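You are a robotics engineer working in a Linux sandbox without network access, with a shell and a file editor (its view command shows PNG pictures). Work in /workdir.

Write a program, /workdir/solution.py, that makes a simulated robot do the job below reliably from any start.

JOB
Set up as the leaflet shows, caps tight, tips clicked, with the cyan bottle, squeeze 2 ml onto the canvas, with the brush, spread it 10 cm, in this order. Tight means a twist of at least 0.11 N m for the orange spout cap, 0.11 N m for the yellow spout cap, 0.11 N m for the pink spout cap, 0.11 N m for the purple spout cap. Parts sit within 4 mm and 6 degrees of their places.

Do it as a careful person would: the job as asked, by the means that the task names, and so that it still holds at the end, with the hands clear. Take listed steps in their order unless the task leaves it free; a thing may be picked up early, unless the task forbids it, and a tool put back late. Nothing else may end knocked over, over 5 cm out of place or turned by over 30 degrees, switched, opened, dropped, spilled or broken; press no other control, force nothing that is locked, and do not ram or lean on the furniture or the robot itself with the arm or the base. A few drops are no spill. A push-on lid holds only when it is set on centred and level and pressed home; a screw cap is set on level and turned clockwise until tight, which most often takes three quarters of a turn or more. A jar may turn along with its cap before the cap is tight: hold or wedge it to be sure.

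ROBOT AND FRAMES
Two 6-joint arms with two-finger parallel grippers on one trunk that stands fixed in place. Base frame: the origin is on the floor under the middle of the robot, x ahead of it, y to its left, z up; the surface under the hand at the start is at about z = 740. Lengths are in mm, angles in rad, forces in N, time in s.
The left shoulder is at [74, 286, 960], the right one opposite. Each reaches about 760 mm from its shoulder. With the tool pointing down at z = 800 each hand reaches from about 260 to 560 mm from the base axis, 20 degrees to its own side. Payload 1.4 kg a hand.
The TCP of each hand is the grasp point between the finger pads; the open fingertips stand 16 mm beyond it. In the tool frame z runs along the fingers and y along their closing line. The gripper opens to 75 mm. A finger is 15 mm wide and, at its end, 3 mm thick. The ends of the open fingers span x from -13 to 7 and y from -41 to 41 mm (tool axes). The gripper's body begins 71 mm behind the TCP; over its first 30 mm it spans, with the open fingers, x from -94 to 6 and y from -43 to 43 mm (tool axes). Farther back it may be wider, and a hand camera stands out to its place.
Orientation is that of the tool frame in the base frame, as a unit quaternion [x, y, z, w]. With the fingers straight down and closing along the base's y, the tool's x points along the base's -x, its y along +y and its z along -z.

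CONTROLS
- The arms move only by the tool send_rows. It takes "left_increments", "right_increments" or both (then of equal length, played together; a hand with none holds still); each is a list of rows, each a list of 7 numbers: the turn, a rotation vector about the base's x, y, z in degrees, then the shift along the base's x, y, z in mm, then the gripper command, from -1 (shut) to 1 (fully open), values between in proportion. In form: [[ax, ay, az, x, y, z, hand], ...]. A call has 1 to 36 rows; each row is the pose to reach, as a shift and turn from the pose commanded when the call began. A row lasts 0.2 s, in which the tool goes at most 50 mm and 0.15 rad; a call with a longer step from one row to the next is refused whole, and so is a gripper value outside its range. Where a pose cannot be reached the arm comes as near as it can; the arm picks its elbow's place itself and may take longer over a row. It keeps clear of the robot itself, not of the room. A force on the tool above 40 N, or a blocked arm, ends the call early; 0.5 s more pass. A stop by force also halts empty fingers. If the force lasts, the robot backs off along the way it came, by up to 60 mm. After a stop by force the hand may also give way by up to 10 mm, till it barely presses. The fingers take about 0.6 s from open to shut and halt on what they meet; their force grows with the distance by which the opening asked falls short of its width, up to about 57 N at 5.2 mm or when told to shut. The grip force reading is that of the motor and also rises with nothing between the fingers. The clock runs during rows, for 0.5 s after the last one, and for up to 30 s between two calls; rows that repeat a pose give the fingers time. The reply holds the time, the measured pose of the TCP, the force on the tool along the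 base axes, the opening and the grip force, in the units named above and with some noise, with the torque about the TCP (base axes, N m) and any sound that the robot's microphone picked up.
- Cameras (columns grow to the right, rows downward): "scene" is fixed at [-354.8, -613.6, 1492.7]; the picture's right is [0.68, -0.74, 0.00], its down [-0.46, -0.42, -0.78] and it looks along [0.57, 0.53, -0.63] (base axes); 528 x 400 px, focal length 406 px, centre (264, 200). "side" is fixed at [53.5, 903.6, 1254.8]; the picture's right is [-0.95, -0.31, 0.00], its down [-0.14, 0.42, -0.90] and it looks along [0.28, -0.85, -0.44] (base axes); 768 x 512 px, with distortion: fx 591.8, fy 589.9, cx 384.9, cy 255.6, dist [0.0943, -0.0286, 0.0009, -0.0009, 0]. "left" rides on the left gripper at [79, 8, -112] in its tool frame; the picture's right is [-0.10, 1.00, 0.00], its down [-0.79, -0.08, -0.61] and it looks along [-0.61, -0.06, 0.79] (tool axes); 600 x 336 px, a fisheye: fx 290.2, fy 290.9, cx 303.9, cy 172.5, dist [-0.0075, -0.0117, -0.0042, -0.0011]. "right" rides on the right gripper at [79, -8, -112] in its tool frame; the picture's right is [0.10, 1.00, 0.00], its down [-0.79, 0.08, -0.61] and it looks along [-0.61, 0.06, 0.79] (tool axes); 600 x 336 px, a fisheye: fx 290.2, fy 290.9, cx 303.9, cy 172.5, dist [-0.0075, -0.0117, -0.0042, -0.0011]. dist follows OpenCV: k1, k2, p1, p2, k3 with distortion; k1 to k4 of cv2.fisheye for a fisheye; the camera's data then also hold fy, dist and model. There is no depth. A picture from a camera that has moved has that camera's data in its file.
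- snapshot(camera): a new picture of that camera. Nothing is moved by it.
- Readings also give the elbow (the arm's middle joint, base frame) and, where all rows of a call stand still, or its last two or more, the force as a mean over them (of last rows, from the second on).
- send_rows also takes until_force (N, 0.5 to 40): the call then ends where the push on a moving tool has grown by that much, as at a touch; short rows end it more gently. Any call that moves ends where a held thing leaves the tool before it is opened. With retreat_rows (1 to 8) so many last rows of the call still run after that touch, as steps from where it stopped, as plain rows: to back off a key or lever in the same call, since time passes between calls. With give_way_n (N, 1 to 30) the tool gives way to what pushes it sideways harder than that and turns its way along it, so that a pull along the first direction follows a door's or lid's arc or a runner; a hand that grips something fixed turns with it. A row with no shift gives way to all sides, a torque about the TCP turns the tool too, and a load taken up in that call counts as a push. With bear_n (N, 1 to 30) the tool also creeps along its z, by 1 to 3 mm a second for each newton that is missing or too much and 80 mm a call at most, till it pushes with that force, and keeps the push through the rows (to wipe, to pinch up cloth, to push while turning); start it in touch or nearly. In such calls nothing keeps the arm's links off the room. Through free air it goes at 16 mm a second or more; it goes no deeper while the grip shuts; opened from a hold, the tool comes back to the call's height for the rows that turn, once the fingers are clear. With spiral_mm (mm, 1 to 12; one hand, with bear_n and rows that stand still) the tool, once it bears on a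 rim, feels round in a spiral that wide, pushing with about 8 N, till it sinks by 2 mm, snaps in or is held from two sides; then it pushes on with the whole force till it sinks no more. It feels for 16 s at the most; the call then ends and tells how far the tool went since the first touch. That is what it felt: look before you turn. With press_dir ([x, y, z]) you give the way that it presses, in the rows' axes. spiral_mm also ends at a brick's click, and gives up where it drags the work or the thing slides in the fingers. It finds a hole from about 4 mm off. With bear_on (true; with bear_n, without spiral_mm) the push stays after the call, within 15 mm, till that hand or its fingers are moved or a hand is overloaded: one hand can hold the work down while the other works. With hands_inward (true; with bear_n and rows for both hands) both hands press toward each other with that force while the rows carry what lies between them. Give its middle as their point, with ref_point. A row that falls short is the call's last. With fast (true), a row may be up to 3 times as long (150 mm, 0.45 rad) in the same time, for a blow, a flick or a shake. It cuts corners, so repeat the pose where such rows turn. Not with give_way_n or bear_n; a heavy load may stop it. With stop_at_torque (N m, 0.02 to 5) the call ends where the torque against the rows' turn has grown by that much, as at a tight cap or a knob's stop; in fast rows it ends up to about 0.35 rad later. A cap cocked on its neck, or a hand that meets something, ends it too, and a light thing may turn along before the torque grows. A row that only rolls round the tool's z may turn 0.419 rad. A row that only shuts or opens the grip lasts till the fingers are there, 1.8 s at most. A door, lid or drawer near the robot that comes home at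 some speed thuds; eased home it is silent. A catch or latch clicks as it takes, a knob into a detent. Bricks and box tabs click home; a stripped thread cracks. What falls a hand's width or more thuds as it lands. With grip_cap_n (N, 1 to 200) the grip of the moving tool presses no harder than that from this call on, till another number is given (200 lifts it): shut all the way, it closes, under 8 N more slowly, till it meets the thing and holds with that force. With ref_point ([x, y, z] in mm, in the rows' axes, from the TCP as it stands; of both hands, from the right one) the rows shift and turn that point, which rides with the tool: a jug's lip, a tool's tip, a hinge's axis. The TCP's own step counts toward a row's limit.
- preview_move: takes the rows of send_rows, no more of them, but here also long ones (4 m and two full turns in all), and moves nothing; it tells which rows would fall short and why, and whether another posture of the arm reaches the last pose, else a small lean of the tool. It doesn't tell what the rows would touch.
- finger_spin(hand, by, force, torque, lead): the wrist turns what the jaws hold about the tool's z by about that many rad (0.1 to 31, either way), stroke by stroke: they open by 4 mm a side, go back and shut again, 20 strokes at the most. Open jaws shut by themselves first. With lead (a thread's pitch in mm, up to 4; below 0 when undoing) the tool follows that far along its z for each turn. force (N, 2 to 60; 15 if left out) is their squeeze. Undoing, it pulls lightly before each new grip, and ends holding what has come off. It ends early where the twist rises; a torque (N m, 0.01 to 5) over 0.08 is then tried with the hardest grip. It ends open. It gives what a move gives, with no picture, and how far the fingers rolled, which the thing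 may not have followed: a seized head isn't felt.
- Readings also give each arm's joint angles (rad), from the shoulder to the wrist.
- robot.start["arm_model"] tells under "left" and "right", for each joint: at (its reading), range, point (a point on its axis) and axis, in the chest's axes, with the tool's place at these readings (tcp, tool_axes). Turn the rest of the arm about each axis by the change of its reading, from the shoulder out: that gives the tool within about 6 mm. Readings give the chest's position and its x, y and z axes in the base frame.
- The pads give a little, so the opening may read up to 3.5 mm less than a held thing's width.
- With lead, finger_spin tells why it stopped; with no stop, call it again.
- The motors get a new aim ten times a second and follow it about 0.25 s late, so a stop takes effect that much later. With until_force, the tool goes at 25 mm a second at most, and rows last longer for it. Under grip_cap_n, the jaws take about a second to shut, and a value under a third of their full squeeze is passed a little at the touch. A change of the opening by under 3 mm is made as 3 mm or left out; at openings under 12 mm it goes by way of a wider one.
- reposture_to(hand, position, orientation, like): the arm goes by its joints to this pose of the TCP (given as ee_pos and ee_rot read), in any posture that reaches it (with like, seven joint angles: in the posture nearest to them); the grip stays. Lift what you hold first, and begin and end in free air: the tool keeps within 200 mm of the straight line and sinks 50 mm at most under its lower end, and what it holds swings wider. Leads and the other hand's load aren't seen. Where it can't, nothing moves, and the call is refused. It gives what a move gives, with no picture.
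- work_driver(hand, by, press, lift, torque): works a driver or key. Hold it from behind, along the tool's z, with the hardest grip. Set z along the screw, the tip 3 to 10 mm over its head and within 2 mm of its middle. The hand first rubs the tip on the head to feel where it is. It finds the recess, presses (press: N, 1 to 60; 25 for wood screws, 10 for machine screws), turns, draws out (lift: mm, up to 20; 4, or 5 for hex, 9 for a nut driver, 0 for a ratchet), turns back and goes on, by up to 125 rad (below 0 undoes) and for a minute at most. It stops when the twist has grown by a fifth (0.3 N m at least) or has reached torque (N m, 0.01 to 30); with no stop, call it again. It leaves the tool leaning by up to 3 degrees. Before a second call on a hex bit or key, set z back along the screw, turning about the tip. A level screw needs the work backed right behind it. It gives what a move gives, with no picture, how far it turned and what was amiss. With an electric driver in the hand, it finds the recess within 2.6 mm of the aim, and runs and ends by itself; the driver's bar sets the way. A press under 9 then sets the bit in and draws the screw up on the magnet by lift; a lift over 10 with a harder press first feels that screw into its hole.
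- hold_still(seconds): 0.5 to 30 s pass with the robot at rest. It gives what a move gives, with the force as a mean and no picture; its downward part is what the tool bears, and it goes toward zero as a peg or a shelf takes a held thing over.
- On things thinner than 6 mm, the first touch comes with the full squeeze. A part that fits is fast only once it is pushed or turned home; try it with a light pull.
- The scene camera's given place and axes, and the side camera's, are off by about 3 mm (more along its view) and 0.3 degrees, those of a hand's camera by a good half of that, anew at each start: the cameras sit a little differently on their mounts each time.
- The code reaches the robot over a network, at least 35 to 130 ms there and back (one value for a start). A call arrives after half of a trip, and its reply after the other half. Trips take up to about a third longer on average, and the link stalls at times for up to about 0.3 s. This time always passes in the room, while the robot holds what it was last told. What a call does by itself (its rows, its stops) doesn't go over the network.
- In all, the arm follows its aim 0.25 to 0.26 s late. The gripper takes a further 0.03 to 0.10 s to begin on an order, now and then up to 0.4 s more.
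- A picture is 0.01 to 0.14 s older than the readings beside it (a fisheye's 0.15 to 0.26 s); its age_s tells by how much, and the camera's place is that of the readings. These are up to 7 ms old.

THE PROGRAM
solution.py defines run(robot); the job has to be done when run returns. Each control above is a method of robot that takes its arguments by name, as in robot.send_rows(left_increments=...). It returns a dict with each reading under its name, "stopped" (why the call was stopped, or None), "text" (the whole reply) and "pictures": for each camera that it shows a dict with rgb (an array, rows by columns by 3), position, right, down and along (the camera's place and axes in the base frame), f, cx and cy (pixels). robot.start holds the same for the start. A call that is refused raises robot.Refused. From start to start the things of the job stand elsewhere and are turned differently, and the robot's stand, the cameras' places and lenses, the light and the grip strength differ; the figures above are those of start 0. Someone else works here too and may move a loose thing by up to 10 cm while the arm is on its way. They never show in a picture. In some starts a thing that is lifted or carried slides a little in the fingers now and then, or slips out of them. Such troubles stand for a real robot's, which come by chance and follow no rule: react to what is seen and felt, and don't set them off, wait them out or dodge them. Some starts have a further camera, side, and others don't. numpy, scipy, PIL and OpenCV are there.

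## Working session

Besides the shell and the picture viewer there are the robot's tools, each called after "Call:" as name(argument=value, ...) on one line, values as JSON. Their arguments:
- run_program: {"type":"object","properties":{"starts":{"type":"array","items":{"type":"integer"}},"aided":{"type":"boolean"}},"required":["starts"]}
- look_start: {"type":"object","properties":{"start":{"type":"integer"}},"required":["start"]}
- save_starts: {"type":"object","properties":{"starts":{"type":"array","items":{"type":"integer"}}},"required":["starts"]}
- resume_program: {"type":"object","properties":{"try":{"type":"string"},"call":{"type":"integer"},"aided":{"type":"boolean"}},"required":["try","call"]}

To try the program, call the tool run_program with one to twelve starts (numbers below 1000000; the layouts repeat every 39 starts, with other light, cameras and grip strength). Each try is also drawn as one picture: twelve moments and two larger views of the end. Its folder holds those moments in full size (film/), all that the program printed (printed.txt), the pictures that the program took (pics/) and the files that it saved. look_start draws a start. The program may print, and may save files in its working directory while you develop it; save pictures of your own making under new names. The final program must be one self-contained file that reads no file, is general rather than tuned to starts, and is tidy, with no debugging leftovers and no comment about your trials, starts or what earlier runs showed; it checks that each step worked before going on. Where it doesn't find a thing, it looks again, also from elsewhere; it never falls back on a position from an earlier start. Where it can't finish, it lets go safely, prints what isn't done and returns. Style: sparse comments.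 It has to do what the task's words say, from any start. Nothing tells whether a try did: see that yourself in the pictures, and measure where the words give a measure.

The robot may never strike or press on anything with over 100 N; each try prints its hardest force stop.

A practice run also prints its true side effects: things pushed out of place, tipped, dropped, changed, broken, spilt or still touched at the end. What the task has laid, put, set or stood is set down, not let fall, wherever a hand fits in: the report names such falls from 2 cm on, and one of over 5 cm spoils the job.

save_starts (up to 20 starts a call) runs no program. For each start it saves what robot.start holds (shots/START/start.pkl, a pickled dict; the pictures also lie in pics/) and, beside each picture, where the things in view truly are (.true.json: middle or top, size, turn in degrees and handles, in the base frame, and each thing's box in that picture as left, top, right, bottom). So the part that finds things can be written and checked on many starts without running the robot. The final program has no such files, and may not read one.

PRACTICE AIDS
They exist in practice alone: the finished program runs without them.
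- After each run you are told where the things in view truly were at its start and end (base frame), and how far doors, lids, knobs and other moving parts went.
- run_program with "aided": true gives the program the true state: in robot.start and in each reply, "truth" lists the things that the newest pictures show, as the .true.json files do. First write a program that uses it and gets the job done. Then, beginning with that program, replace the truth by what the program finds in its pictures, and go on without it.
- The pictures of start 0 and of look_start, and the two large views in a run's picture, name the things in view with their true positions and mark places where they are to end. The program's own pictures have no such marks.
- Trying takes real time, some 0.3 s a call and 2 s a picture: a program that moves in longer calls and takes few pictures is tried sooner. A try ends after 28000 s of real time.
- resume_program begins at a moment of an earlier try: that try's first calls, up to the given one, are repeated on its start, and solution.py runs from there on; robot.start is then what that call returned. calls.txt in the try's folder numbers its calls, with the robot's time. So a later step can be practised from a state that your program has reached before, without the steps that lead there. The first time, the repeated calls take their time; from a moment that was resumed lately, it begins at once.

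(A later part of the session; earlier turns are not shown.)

View /workdir/w/a.png

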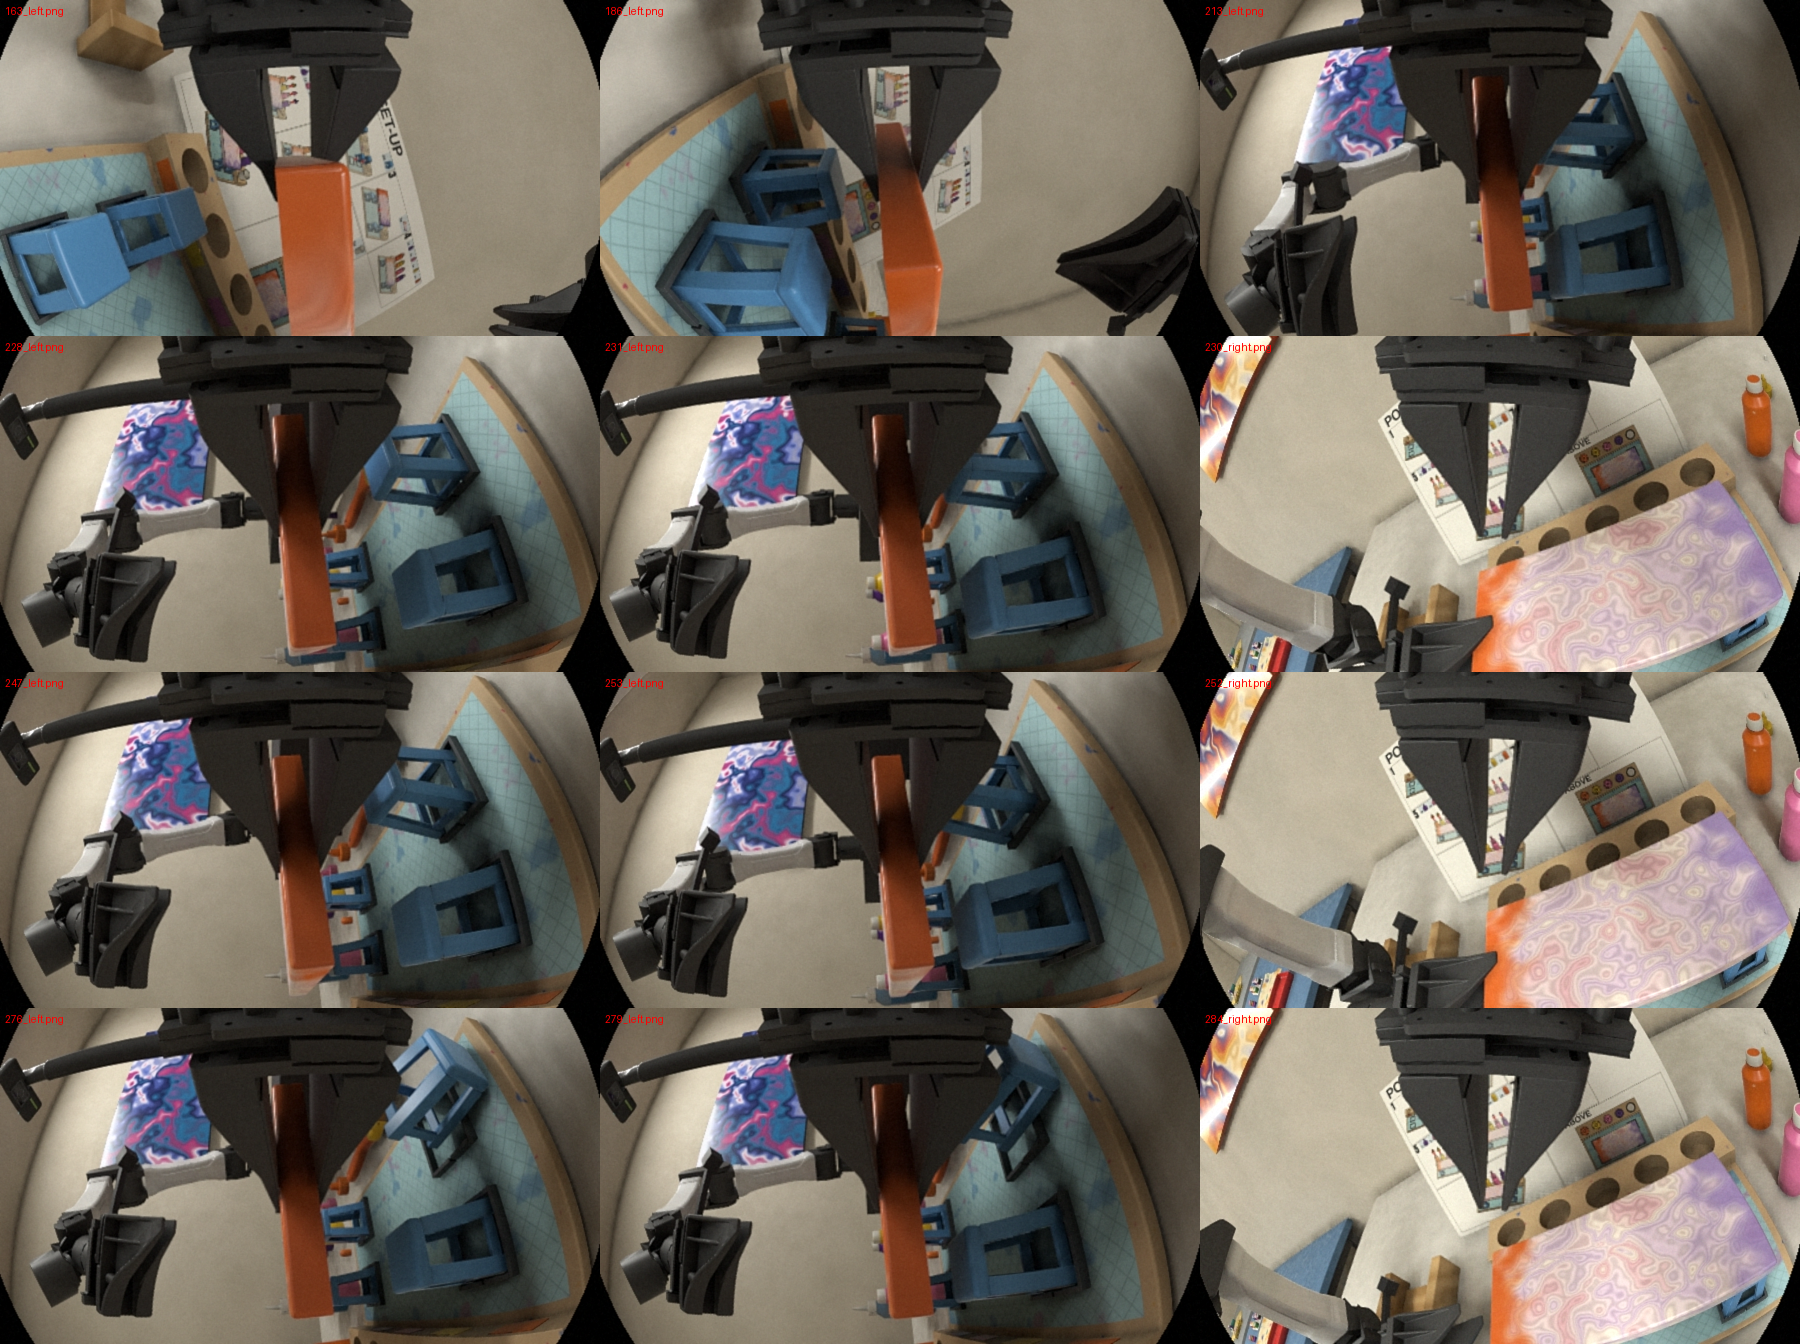

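```bash
cd /workdir/w; cat src/g_job.py
```

```text
# ---------------------------------------------------------------- setting up

CAP_START, CAP_SEAT, PITCH = 103.3, 97.3, 3.0
CANVAS_LEVEL = MAT + 60.5


def canvas_holds():
    """Level tool poses in the canvas's frame that pinch its edge."""
    edges = [(side * 60, y, 90 + side * 90) for y in np.arange(-112, 113, 16) for side in (1, -1)]
    edges += [(x, side * 122, -90 * side) for x in np.arange(-48, 49, 8) for side in (1, -1)]
    x, y, azimuth, roll = np.array([(x, y, azimuth + swing, roll) for x, y, azimuth in edges
                                    for swing in range(-55, 56, 5) for roll in (90, -90)]).T
    return hand_pose(np.c_[x, y, np.full(len(x), 8.6)], azimuth * DEG, np.pi / 2) @ turn("z", roll * DEG)


def dipped(tool, angle, pivot=None):
    """Points a level tool downward by an angle, about the middle of its pads or another pivot."""
    pivot = apply(tool, (0, 0, 8))[..., 0, :] if pivot is None else pivot
    return swung(tool, pivot, np.cross((0, 0, 1), tool[..., :3, 2]) * np.asarray(angle)[..., None])


class Job(Hands):
    """Sets up the kit."""
    canvas_dip = 0.0

    def place_riser(self, k):
        site = Site(self.tray, shift(*FRAMES[k], MAT), 5.0)

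        def cost(riser):
            return -1 if riser.site else np.inf if riser.lost else self.leg(riser, Site(None, riser.pose), site)[0]

        self.risers[k:] = sorted(self.risers[k:], key=cost)
        self.move(self.risers[k], site)

    def least_dip(self, arm, pose, holds):
        """For each hold on the canvas, how far the hand must point downward to reach it, and at what further cost."""
        dips, costs = np.full((2, len(holds)), np.inf)
        for dip in np.array([0, 3, 5, 7, 10, 13, 16, 20, 24, 28]) * DEG:
            left = np.isinf(dips)
            tools = dipped(pose @ holds[left], dip)
            cost = self.rate_way(arm, np.array([tools, clear_of(self.canvas, tools), shift(0, 0, 35) @ tools]), 36, (self.canvas,))
            dips[left], costs[left] = np.where(cost < 9, dip, np.inf), cost
        return dips, costs

    def place_canvas(self, tolerance=2.6):
        canvas, arm, allowance = self.canvas, self.arms[0], np.zeros(2)
        canvas.site = Site(self.tray, shift(0, 0, CANVAS_LEVEL))
        if canvas.carrier is not self.tray:
            self.locate(canvas, 0.0)
        if abs(canvas.pose[2, 3] - CANVAS_LEVEL) < 3:
            self.check_canvas()
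        for attempt in range(5):
            if canvas.carrier is self.tray and self.canvas_miss() < min(tolerance + 0.2 * attempt, 3.6):
                return
            self.take_canvas(arm)
            self.lay_canvas(arm, allowance)
            allowance = np.clip(allowance - 0.7 * canvas.local[:2, 3], -8, 8)
        if self.canvas_miss() > 3.6:
            raise Failed("the canvas does not lie in its place")

    def canvas_miss(self):
        return max(norm(self.canvas.local[:2, 3]), abs(heading(self.canvas.local)) / DEG)

    def take_canvas(self, arm):
        canvas, holds = self.canvas, canvas_holds()
        body = np.vstack([HAND_BALLS, np.r_[MOUNTS[arm.side][:3, 3], 18]])
        holds = holds[(canvas.distance(apply(holds, body[:, :3]), np.eye(4)) - body[:, 3]).min(1) > 10]
        end_dips, end_costs = self.least_dip(arm, self.tray.pose @ shift(0, 0, CANVAS_LEVEL), holds)
        holds, end_dips, end_costs = (rows[np.isfinite(end_dips)] for rows in (holds, end_dips, end_costs))
        dips, costs = self.least_dip(arm, canvas.pose, holds)
        costs += end_costs + (dips / (6 * DEG)) ** 2 + end_dips / DEG
        if not np.isfinite(costs).any():
            raise Failed("the canvas cannot be reached")
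        hold, dip, self.canvas_dip = (rows[costs.argmin()] for rows in (holds, dips, end_dips))
        DEV.note("canvas hold", hold[:2, 3], np.arctan2(hold[1, 2], hold[0, 2]) / DEG, hold[2, 1], dip / DEG, self.canvas_dip / DEG, costs.min())  # dev

        canvas.home = planned = canvas.pose
        tool = dipped(planned @ hold, dip)
        self.travel(arm, arm.motors(clear_of(canvas, tool)), 44)
        DEV.draw(self, self.look(arm), "canvas pick", [canvas])  # dev
        arm.settle(clear_of(canvas, tool, 0.6))
        arm.wiggle(arm.motors(tool @ shift(0, 0, np.linspace(-24, 0, 8))), np.linspace(1.3, 0.6, 8))
        DEV.note("at grasp", difference(tool, arm.pose) * D6)  # dev
        arm.grip(0, canvas.grip.squeeze)
        DEV.note("gripped", difference(tool, arm.pose) * D6)  # dev
        if abs(arm.gap - canvas.grip.width + 1) > 4:
            arm.grip(44)
            arm.glide(clear_of(canvas, arm.target), 8.0)
            raise Failed("the fingers missed the canvas")
        arm.take(canvas, hold)
        sunk = planned[2, 3] - apply(arm.target @ canvas.local, canvas.points)[:, 2].min()
        arm.glide(shift(0, 0, sunk + 25) @ arm.target, force=(0, 0, canvas.grip.weight))

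    def slid(self, arm, views):
        """Unlike the small things, the canvas can also swing far between the pads."""
        if arm.held is not self.canvas:
            return super().slid(arm, views)
        canvas, others = self.canvas, self.standing()
        near = fit_thing(canvas, canvas.pose, self.in_hand(arm, 3.0, 3.0), views, others)[0]
        far = track(canvas, self.in_hand(arm, 5.0, 7.0), views, others)[0]
        return far if likeness(canvas, far, views, others)[0] > likeness(canvas, near, views, others)[0] + 0.12 else None

    def lay_canvas(self, arm, allowance):
        """Sets the far edge of the canvas on the risers and lets the near one down."""
        canvas, dip = self.canvas, self.canvas_dip

        def level():
            """A canvas that is let down from a slant slides a little away from the hand."""
            tool = self.tray.pose @ shift(*allowance, CANVAS_LEVEL) @ inverse(canvas.local)
            return shift(*tool[:2, 2] * -9 * dip) @ tool

        corners = apply(self.tray.pose, grid((-58, 58), (-121, 121), [CANVAS_LEVEL]))
        pivot = corners[(corners @ level()[:3, 2]).argmax()]

        def slanted(height):
            return shift(0, 0, height) @ dipped(level(), dip, pivot)

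        self.travel(arm, arm.motors(slanted(30)))
        self.watch(arm, apply(canvas.pose, canvas.middle)[0], (), False)
        self.measure(arm, self.tray, True, 3.0, 3.0)
        for _ in range(3):
            arm.settle(slanted(8))
            self.measure(arm, self.tray, True, 1.5, 1.0)
            DEV.note("canvas miss", difference(arm.pose, slanted(8)) * D6)  # dev
            if norm(difference(arm.pose, slanted(8))[:2]) < 1.5:
                break
        arm.wiggle(arm.motors(slanted(np.linspace(7, -2, 7))), np.linspace(1.2, 0.6, 7))
        DEV.note("touched", difference(arm.pose, slanted(0)) * D6)  # dev
        DEV.draw(self, self.look(self.other(arm)), "touched", [canvas])  # dev
        share = np.linspace(0, 1, 11)[1:]
        tools = dipped(dipped(level(), dip * (1 - share), pivot), dip * share)
        arm.forget(self.tray.pose @ shift(0, 0, CANVAS_LEVEL), self.tray)
        canvas.level = CANVAS_LEVEL
        arm.play(arm.motors(tools), np.interp(share, (0, 0.3, 0.6, 1), (13, 21, 27, 36)), np.zeros(3), rest=1)
        DEV.draw(self, self.look(self.other(arm)), "lowered", [canvas])  # dev
        arm.glide(clear_of(canvas, arm.target), 8.0)
        self.check_canvas(self.look(self.other(arm)))

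    def check_canvas(self, view=None):
        """Measures where the canvas lies on the risers; gives the view."""
        canvas = self.canvas
        if view is None or not self.refit(canvas, view, 15.0, wide=True):
            marks = apply(canvas.pose, grid((-45, -15, 15, 45), np.arange(-110, 111, 44), [17.6]))
            view = self.look_at(marks.mean(0), (canvas,), CANVAS_LEVEL + 160, marks=marks)
            if view is None or not self.refit(canvas, view, 15.0, wide=True):
                canvas.put(canvas.pose)
                canvas.lost = True
                raise Failed("the canvas is not on the risers")
        canvas.put(canvas.pose, self.tray)
        self.gauge({canvas: spread((3, 3, 0.5), (0.3, 0.3, 2))}, [view])
        canvas.local = shift(*canvas.local[:2, 3], CANVAS_LEVEL) @ turn("z", heading(canvas.local))
        DEV.note("PLACED canvas", difference(canvas.local, shift(0, 0, CANVAS_LEVEL)) * D6, DEV.true(canvas), self.tray.pose[:2, 3])  # dev
        return view

    def put_away(self, arm):
        if arm.held is self.canvas:
            self.lay_canvas(arm, np.zeros(2))
        else:
            super().put_away(arm)

    def place_bottle(self, k):
        self.move(self.bottles[k], Site(self.tray, shift(*HOLES[k], MAT), RACK_TOP - MAT))

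    def sweep(self, cap):
        """The best arm and hold for turning a cap, and the angles between which the hand can swing about it."""
        holds, best = holds_of(cap), (-np.inf,)
        seat = Site(cap.carrier, shift(0, 0, CAP_SEAT), -12)
        for arm in self.arms:
            # A hand that presses sinks at the back, so its camera needs room above the canvas.
            cameras = (seat.pose @ spins_of(cap) @ holds[:, None] @ MOUNTS[arm.side])[..., :3, 3]
            usable = (self.rate(arm, cap, seat, holds) < 9) & (self.canvas.distance(cameras) > 32)
            entered = np.isfinite(self.rate(arm, cap, Site(seat.carrier, seat.local), holds))
            for hold, tilt, free, entries in zip(holds, TILTS, usable, entered):
                for first in np.flatnonzero(free & ~np.roll(free, 1)):
                    span = 10 * (np.roll(free, -first).argmin() - 1)
                    merit = np.log(min(span, 170) + 1) - 1.5 * tilt ** 2
                    if merit > best[0] and entries[(first + span // 20) % 36]:
                        best = merit, arm, hold, 10 * first * DEG, (10 * first + span) * DEG
        if len(best) < 2 or best[3] == best[4]:
            raise Failed(f"the {cap.name} cannot be turned")
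        DEV.note("sweep", best[1].side, 180 - lean(best[2]) / DEG, best[3] / DEG, best[4] / DEG)  # dev
        return best[1:]

    def cap_height(self, arm, cap):
        self.gauge({**self.stack(cap.carrier), cap: spread((0.3, 0.3, 2.5), (0.5, 0.5, 0.01))}, [self.look(arm)])
        cap.local = shift(0, 0, cap.local[2, 3])
        DEV.note("cap height", cap.local[2, 3])  # dev
        return cap.local[2, 3]

    def stroke(self, arm, tool, start, end, press, hard):
        """Grips the cap, turns it while pressing the bottle down so that it stays, lets go and swings back."""
        count = int(np.ceil(abs(end - start) / 0.12))
        if hard:
            angles, loads = np.linspace(start, end, 9), np.interp(np.arange(9), (0, 2, 6), (0, 0.5, 1))
        else:
            angles, loads = np.r_[start, start, np.linspace(start, end, count + 1)], np.r_[0, 0.6, np.ones(count + 1)]
        back = end + (start - end) * ramp(abs(end - start), 0.13)
        easing = np.array([0.7, 0.35, 0] if hard else [0.4, 0])
        openings = np.r_[np.zeros(len(angles) + len(easing) + 1), np.full(len(back) + 1, 45)]
        angles, loads = np.r_[angles, np.full(len(easing) + 2, end), back], press * np.r_[loads, easing, np.zeros(len(back) + 2)]
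        for _ in range(3):
            if arm.play(arm.motors(tool(angles, -loads / 6)), openings, np.outer(loads, (0, 0, -1)), grip_cap_n=200):
                return
            arm.grip(45)
            arm.glide(tool(end, 12))
            arm.glide(tool(start, 12), 24.0)
            arm.settle(tool(start, 1))

    def screw(self, k):
        cap = self.caps[k]
        if cap.carrier is not self.bottles[k] or cap.lost:
            self.set_cap(k)
        arm, hold, low, high = self.sweep(cap)
        base, middle, half = cap.carrier.pose, (low + high) / 2, min((high - low) / 2, 22 * DEG)

        def tool(angle, height=0.0):
            return shift(*cap.pose[:3, 3]) @ shift(0, 0, height) @ turn("z", heading(base) + angle) @ hold

        self.park(self.other(arm))
        self.travel(arm, arm.motors(tool(middle, 24)), 45)
        self.look(arm)
        shares = ramp(max(high - middle, 0.4), 0.13)
        arm.play(arm.motors(tool(middle + shares * (high - middle), 24 - 23 * shares)))
        arm.settle(tool(high, 1))
        way = max(self.cap_height(arm, cap), CAP_START) - CAP_SEAT + 0.4
        for _ in range(3):
            angle = way / PITCH * 2 * np.pi
            count = int(np.ceil(angle / (high - low)))
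            for _ in range(count):
                self.stroke(arm, tool, high, high - angle / count, 8, False)
                cap.local = shift(0, 0, max(cap.local[2, 3] - way / count, CAP_SEAT))
            self.calibration.loosen_tray(1.0, 0.2)
            way = self.cap_height(arm, cap) - CAP_SEAT + 0.7
            if way < 1.3:
                break
        cap.local = shift(0, 0, CAP_SEAT)
        DEV.truth(self, cap)  # dev
        arm.play(arm.motors(tool(np.linspace(high, middle + half, 2 + int((high - middle - half) / 0.12)))))
        give = norm(difference(*links(arm.goal + np.array([arm.windup(arm.goal, np.array([0, 0, -1.0])), np.zeros(6)]))[-1])[:3])
        DEV.note("give", give)  # dev
        for _ in range(3):
            self.stroke(arm, tool, middle + half, middle - half, min(22, 195 / give), True)
            DEV.truth(self, cap)  # dev
        above = self.cap_height(arm, cap) - CAP_SEAT
        arm.glide(tool(middle, RISE))
        if above > 1.3:
            raise Failed(f"the {cap.name} does not go down its thread")
        cap.local = shift(0, 0, CAP_SEAT)

    def set_cap(self, k):
        self.move(self.caps[k], Site(self.bottles[k], shift(0, 0, CAP_START), 110 - CAP_START))

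    def fit_tip(self, k):
        self.move(self.tips[k], Site(self.caps[k], shift(0, 0, 29.5), 10.5))

    def place_cup(self):
        self.move(self.cup, Site(self.tray, shift(*HOLES[4], MAT), RACK_TOP - MAT))
```

```bash
cd /workdir/w; cat src/h_paint.py; cat y12.py; wc src/*
```

```text
# ---------------------------------------------------------------- painting

NOZZLE, DRAWN_BACK, BRISTLES = shift(0, 0, -158), shift(0, 0, -50), shift(-120, 0, -4)
DOSE, STROKE, OVERRUN = 2.0, 100.0, 18.0
CELL, JOG, THROW, SAG = 0.5, 4.0, 13.0, 7.0


def shows(view, points, hiders):
    """Whether points lie in a picture and clear of the hands and of other things."""
    clear = view.clear * (1 - view.silhouette([hull for thing in hiders for hull in thing.hulls()], 3))
    return view.sample(clear, view.project(points), False) > 0


def paint_patch(view, surface, halves, place, hiders):
    """The cells of a level surface that the patch of cyan paint nearest to a place on it covers."""
    xs, ys = (np.arange(-half, half, CELL) for half in halves)
    cells = grid(xs, ys, [1.0]).reshape(len(xs), len(ys), 3)
    pixels, shown = view.project(apply(surface, cells)), shows(view, apply(surface, cells), hiders)
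    labels, count = ndimage.label(ndimage.binary_opening((view.sample(view.layer("teal"), pixels) > 0.5) & shown, iterations=3))
    if count == 0:
        return np.zeros((0, 3))
    nearness = np.exp(-(norm(cells[..., :2] - place[:2]) / 25) ** 2)
    patch = labels == 1 + ndimage.sum(nearness, labels, np.arange(count) + 1).argmax()
    around = ndimage.binary_dilation(patch, iterations=8) & shown
    red = view.sample(view.layer("colour")[..., 0].copy(), pixels)
    edge = (np.median(red[patch]) + np.median(red[ndimage.binary_dilation(around, iterations=4) & ~around])) / 2
    patch = ndimage.binary_fill_holes(around & (red < edge) | ndimage.binary_erosion(patch, iterations=3))
    DEV.patch(view, pixels, patch)  # dev
    return cells[patch]


def volume_of(cells):
    """The ml in a round blob, by the widest circle in it; the paint stands nearly 4 mm thick."""
    if len(cells) < 20:
        return 0.0
    index = np.round((cells[:, :2] - cells[:, :2].min(0)) / CELL).astype(int) + 1
    mask = np.zeros(index.max(0) + 2, bool)
    mask[tuple(index.T)] = True
    radius = ndimage.distance_transform_edt(mask).max() * CELL
    DEV.note("blob diameter", 2 * radius, 2 * np.sqrt(len(cells) / np.pi) * CELL)  # dev
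    return 3.9e-3 * np.pi * radius ** 2


class Painter(Job):
    """Doses the paint and spreads it."""
    spot, way = None, None
    squeeze, volume, depth, reach = 12.0, 0.0, 3.0, 0.0

    def aims(self, arm, place, hold):
        """Poses of the cyan bottle with its nozzle over a place, and what each costs with a hold."""
        azimuth, dip, spin = grid(np.arange(0, 360, 15), (20, 30, 40), np.arange(0, 360, 15)).T * DEG
        poses = shift(*place) @ turn("z", azimuth) @ shift(-THROW, 0, 32) @ turn("y", np.pi / 2 + dip) @ turn("z", spin) @ NOZZLE
        way = np.array([poses, poses @ DRAWN_BACK, shift(0, 0, -SAG) @ poses]) @ hold
        return poses, self.rate_way(arm, way, 45, (self.cyan,), True) + 12 * (dip - 35 * DEG) ** 2 + 8 * way[0, :, 2, 1] ** 2

    def plan_squeeze(self, place):
        """The best way to take the cyan bottle and point it at a place: (cost, arm, hold)."""
        holds, best, nearer = holds_of(self.cyan), (np.inf, None, None), self.nearest(self.cyan.pose[:3, 3])
        for arm in nearer, self.other(nearer):
            costs = self.rate(arm, self.cyan, Site(None, self.cyan.pose), holds) + 3 * (arm is not nearer)
            if costs.min() < best[0]:
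                costs += [[self.aims(arm, place, hold)[1].min()] for hold in holds]
                tilt, spin = np.unravel_index(costs.argmin(), costs.shape)
                if costs.min() < best[0]:
                    best = costs.min(), arm, spins_of(self.cyan)[spin] @ holds[tilt]
        return best

    def plan_stroke(self, start, end):
        """The best way to drag the bristles from start to end: (cost, arm, hold, the brush's slant)."""
        azimuth, pitch = grid(np.arange(0, 360, 12), (22, 30)).T * DEG
        slants = turn("z", azimuth) @ turn("y", pitch) @ BRISTLES
        trailing = np.c_[np.cos(azimuth), np.sin(azimuth)] @ (start - end)[:2] / norm(start - end)
        way = shift(*np.array([start, (start + end) / 2, end, start + (0, 0, 30), end + (0, 0, 30)]).T)[:, None] @ slants
        holds, best = holds_of(self.brush), (np.inf,)
        for arm in self.arms:
            for hold, cost in zip(holds, self.rate(arm, self.brush, Site(None, self.brush.pose), holds)[:, 0]):
                if cost < best[0]:
                    there = self.rate_way(arm, way @ hold, 18, (self.brush,)) + 2 * (np.pi - lean(slants @ hold)) ** 2
                    there += np.where(trailing > -0.1, 8 * (1 - trailing) ** 2, np.inf)
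                    if cost + there.min() < best[0]:
                        best = cost + there.min(), arm, hold, slants[there.argmin()]
        return best

    def plan_painting(self):
        """Where on the canvas the paint is to go, and which way it is to be spread."""
        options = []
        for side in 1, -1:
            ends = np.array([(-15, side * 55, 17.6), (-15, side * (55 - STROKE - OVERRUN), 17.6)])
            start, end = apply(self.canvas.pose, ends)
            a, b = self.plan_squeeze(start), self.plan_stroke(start, end)
            DEV.note("painting", side, a[0], b[0], *([b[1].side, 180 - lean(b[2]) / DEG, heading(b[3]) / DEG, lean(b[3]) / DEG, 180 - lean(b[3] @ b[2]) / DEG] if len(b) > 1 else []))  # dev
            options.append((a[0] + b[0], ends[0], np.array([0.0, -side, 0.0])))
        return min(options, key=lambda option: option[0])[1:]

    def paint_cells(self, view, hiders):
        return paint_patch(view, self.canvas.pose @ shift(0, 0, 17.6), (60, 123), self.spot, hiders)

    def aside(self, arm, tool, place):
        """A pose near a given one in which the hand does not hide a place from the other hand's camera."""
        other, offsets = self.other(arm), grid(np.arange(-150, 151, 30), np.arange(-150, 151, 30), (0, 30))
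        ray = (other.pose @ self.calibration.mount(other.side))[:3, 3] - place
        way = np.array([shift(*offsets.T * share) @ tool for share in (1, 0.5)])
        centres, radii = arm.balls(arm.motors(way[0]), arm.gap)
        gaps = (norm(np.cross(centres - place, ray / norm(ray))) - radii).min(-1)
        cost = self.rate_way(arm, way, arm.gap, (), True) + norm(offsets) / 30 + np.interp(gaps, (0, 24), (30, 0))
        cost += crowding(self.apart((centres, radii), other, other.q) - 35)
        DEV.note("aside", offsets[cost.argmin()], cost.min(), gaps[cost.argmin()], gaps[norm(offsets) == 0])  # dev
        return way[0, cost.argmin()] if np.isfinite(cost.min()) else tool

    def pulse(self, arm, tool, seconds):
        """Squeezes for about some seconds, one at the least, and tells how long it did.

        The hand keeps moving, since rows that only change the grip last longer.
        """
        arm.glide(shift(0, 0, JOG) @ tool)
        began, rows = arm.time, max(round((seconds - 0.6) / 0.2), 2)
        arm.play(arm.motors(shift(0, 0, np.linspace(JOG, 0, rows + 1)[1:]) @ tool), grip_cap_n=self.squeeze)
        lasted = arm.time - began
        DEV.note("pulse lasted", lasted, "asked", seconds)  # dev
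        arm.play(arm.motors(shift(0, 0, [JOG / 2, JOG, JOG, JOG]) @ tool), grip_cap_n=LIGHT)
        return lasted

    def dose(self, arm, pose, place):
        """Squeezes the held bottle at a pose, pulse by pulse, and measures the blob after each."""
        aim, back = pose @ inverse(self.cyan.local), pose @ DRAWN_BACK @ inverse(self.cyan.local)
        aside, dry = self.aside(arm, back, place), 0
        # Till it is measured, the flow in ml a second is guessed from the strength of the grip.
        flow = 0.063 * (max(hand.strength for hand in self.arms) - 35.5)
        while self.volume < DOSE + 0.1:
            missing = DOSE + 0.5 - self.volume
            seconds = self.pulse(arm, aim, missing / flow if missing < 1.95 * flow else 1.0)
            arm.glide(back)
            arm.glide(aside, 24.0)
            view, hiders = self.look(self.other(arm)), [self.cyan, arm.fingers()]
            volume = volume_of(self.paint_cells(view, hiders))
            DEV.note("DOSE", self.squeeze, "volume", volume, shows(view, place + grid((-8, 8), (-8, 8), [0]), hiders))  # dev
            if volume < DOSE + 0.1 and not shows(view, place + grid((-8, 8), (-8, 8), [0]), hiders).all():
                raise Failed("the paint cannot be watched")
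            flow, self.volume = (volume - self.volume) / seconds, volume
            dry = (dry + 1) * (flow < 0.1)
            self.squeeze = min(self.squeeze + (dry > 0), 16.0)
            if dry > 2:
                raise Failed("too little paint comes out")

    def squeeze_paint(self):
        cyan = self.cyan
        if self.spot is not None:
            self.volume = volume_of(self.view_paint())
        if self.volume >= DOSE:
            return
        self.locate(cyan)
        if cyan.home is not None:
            self.tidy(cyan)
        if self.spot is None:
            self.locate(self.brush, np.inf)
            self.spot, self.way = self.plan_painting()
        place = apply(self.canvas.pose, self.spot)[0]
        cost, arm, hold = self.plan_squeeze(place)
        if np.isinf(cost):
            raise Failed("the cyan bottle cannot be brought over the canvas")
        self.pick(arm, cyan, hold)
        self.measure(arm, None, False)
        DEV.dose_test(self, arm)  # dev
        poses, costs = self.aims(arm, place, inverse(cyan.local))
        pose = poses[costs.argmin()]
        DEV.note("aim", costs.min(), lean(pose) / DEG - 90, "az", np.arctan2(pose[1, 2], pose[0, 2]) / DEG, "closing", (pose @ inverse(cyan.local))[2, 1])  # dev
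        if np.isinf(costs.min()):
            raise Failed("the cyan bottle lies badly in the hand")
        arm.grip(0, LIGHT)
        self.travel(arm, arm.motors(pose @ inverse(cyan.local)))
        self.watch(arm, place, (self.canvas,), False, 22.0)
        self.measure(arm, None, False)
        self.dose(arm, pose, place)
        self.put_away(arm)

    def view_paint(self):
        return self.paint_cells(self.check_canvas(), [arm.fingers() for arm in self.arms])

    def find_paint(self):
        cells = self.view_paint()
        DEV.note("BLOB from above", volume_of(cells) * 4.05 / 3.9, cells.mean(0) if len(cells) else "", self.spot)  # dev
        if len(cells) == 0:
            raise Failed("no paint is seen on the canvas")
        self.spot = np.r_[cells.mean(0)[:2], 17.6]

    def spread_paint(self):
        brush = self.brush
        self.locate(brush, 2.0)
        start, end = apply(self.canvas.pose, [self.spot - 15 * self.way, self.spot + (STROKE + OVERRUN) * self.way])
        cost, *plan = self.plan_stroke(start, end)
        if np.isinf(cost):
            raise Failed("the brush cannot be brought over the canvas")
        arm, hold, slant = plan
        self.pick(arm, brush, hold)

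        def tool(share, height):
            return shift(0, 0, height) @ shift(*(start + np.multiply.outer(share, end - start)).T) @ slant @ inverse(brush.local)

        self.travel(arm, arm.motors(tool(0, 30)))
        self.measure(arm, None, self.watch(arm, apply(self.canvas.pose, (0, 0, 18))[0], (self.canvas,), False))
        self.park(self.other(arm))
        for _ in range(2):
            self.travel(arm, arm.motors(tool(0, 30)))
            arm.settle(tool(0, 10))
            shares = np.r_[np.zeros(4), np.linspace(0, 1, 25)]
            arm.wiggle(arm.motors(tool(shares, np.interp(np.arange(29), (0, 3), (7, -self.depth)))), np.full(29, 1.0))
            DEV.note("stroked at depth", self.depth, difference(arm.pose, tool(1, -self.depth)) * D6)  # dev
            arm.glide(tool(1, 30))
            self.depth = min(self.depth + 2, 12)
        self.put_away(arm)
        self.park(arm)
        self.reach = ((self.view_paint() - self.spot) @ self.way).max(initial=0.0)
        DEV.note("SMEAR", self.reach)  # dev
        if self.reach < STROKE + 3:
            raise Failed("the paint is not spread far enough")
        if self.canvas_miss() > 3.6:
            self.place_canvas()

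    def steps(self):
        """The job's steps in their order, each as (name, method, arguments...)."""
        parts = ("bottle", self.place_bottle), ("cap", self.screw), ("tip", self.fit_tip)
        return [*((f"riser {k + 1}", self.place_riser, k) for k in range(len(FRAMES))), ("canvas", self.place_canvas),
                *((f"{colour} {part}", step, k) for part, step in parts for k, colour in enumerate(COLOURS)),
                ("drip cup", self.place_cup), ("checking the canvas", self.place_canvas, 3.2),
                ("squeezing the paint", self.squeeze_paint), ("cyan bottle back", self.tidy, self.cyan),
                ("finding the paint", self.find_paint), ("spreading the paint", self.spread_paint),
                ("brush back", self.tidy, self.brush)]


def run(robot):
    job = Painter(robot)
    steps = job.steps()
    try:
        job.survey()
        while steps:
            job.insist(*steps[0][1:])
            steps.pop(0)
        print(f"Done: about {job.volume:.1f} ml of paint, spread by {job.reach / 10:.1f} cm.")
    except Exception as trouble:
        print(f"Stopped: {trouble}. Not done: {', '.join(step[0] for step in steps)}.")
    job.withdraw()
def dose_test(w, arm):
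    cyan = w.cyan
    spots = np.array([(-22, -85, 17.6), (22, 50, 17.6), (22, -50, 17.6), (-22, 85, 17.6), (-22, -15, 17.6)])
    arm.grip(0, LIGHT)
    for spot, times in zip(spots, ((0.8, 0.8, 0.8), (1.0, 0.8, 1.0), (1.8, 0.8), (0.8, 1.0, 0.8))):
        place = apply(w.canvas.pose, spot)[0]
        poses, costs = w.aims(arm, place, inverse(cyan.local))
        if costs.min() > 25:
            DEV.note("DOSETEST none"); continue
        pose = poses[costs.argmin()]; aim, back = pose @ inverse(cyan.local), pose @ DRAWN_BACK @ inverse(cyan.local)
        try:
            w.travel(arm, arm.motors(aim))
            w.watch(arm, place, (w.canvas,), False, 22.0)
            aside = w.aside(arm, back, place)
            for seconds in times:
                lasted = w.pulse(arm, aim, seconds)
                arm.glide(back); arm.glide(aside, 24.0)
                volume = volume_of(paint_patch(w.look(w.other(arm)), w.canvas.pose @ shift(*spot), (36, 36), np.zeros(3), [cyan, arm.fingers()]))
                DEV.note("DOSETEST asked", seconds, "lasted", lasted, "volume", volume, "strength", max(a.strength for a in w.arms))
        except Failed as e:
            DEV.note("TROUBLE", e)
    w.put_away(arm)
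    raise StopIteration


DEV.dose_test = dose_test


def run(robot):
    w = Painter(Counting(robot)); w.survey(); DEV.save(w, "survey")
    for name, *step in w.steps():
        if not name.startswith(("riser", "canvas", "squeezing")): continue
        DEV.note("STEP", name)
        try:
            w.insist(*step)
        except StopIteration:
            pass
    w.withdraw(); DEV.save(w, "end")
   257   1526  11095 src/a_base.py
   257   1732  13770 src/b_view.py
   363   2676  21065 src/c_things.py
   191   1203  10555 src/d_arm.py
   449   3023  25502 src/e_world.py
   426   2661  22458 src/f_hands.py
   259   1549  13769 src/g_job.py
   243   1554  13250 src/h_paint.py
  2445  15924 131464 total
```

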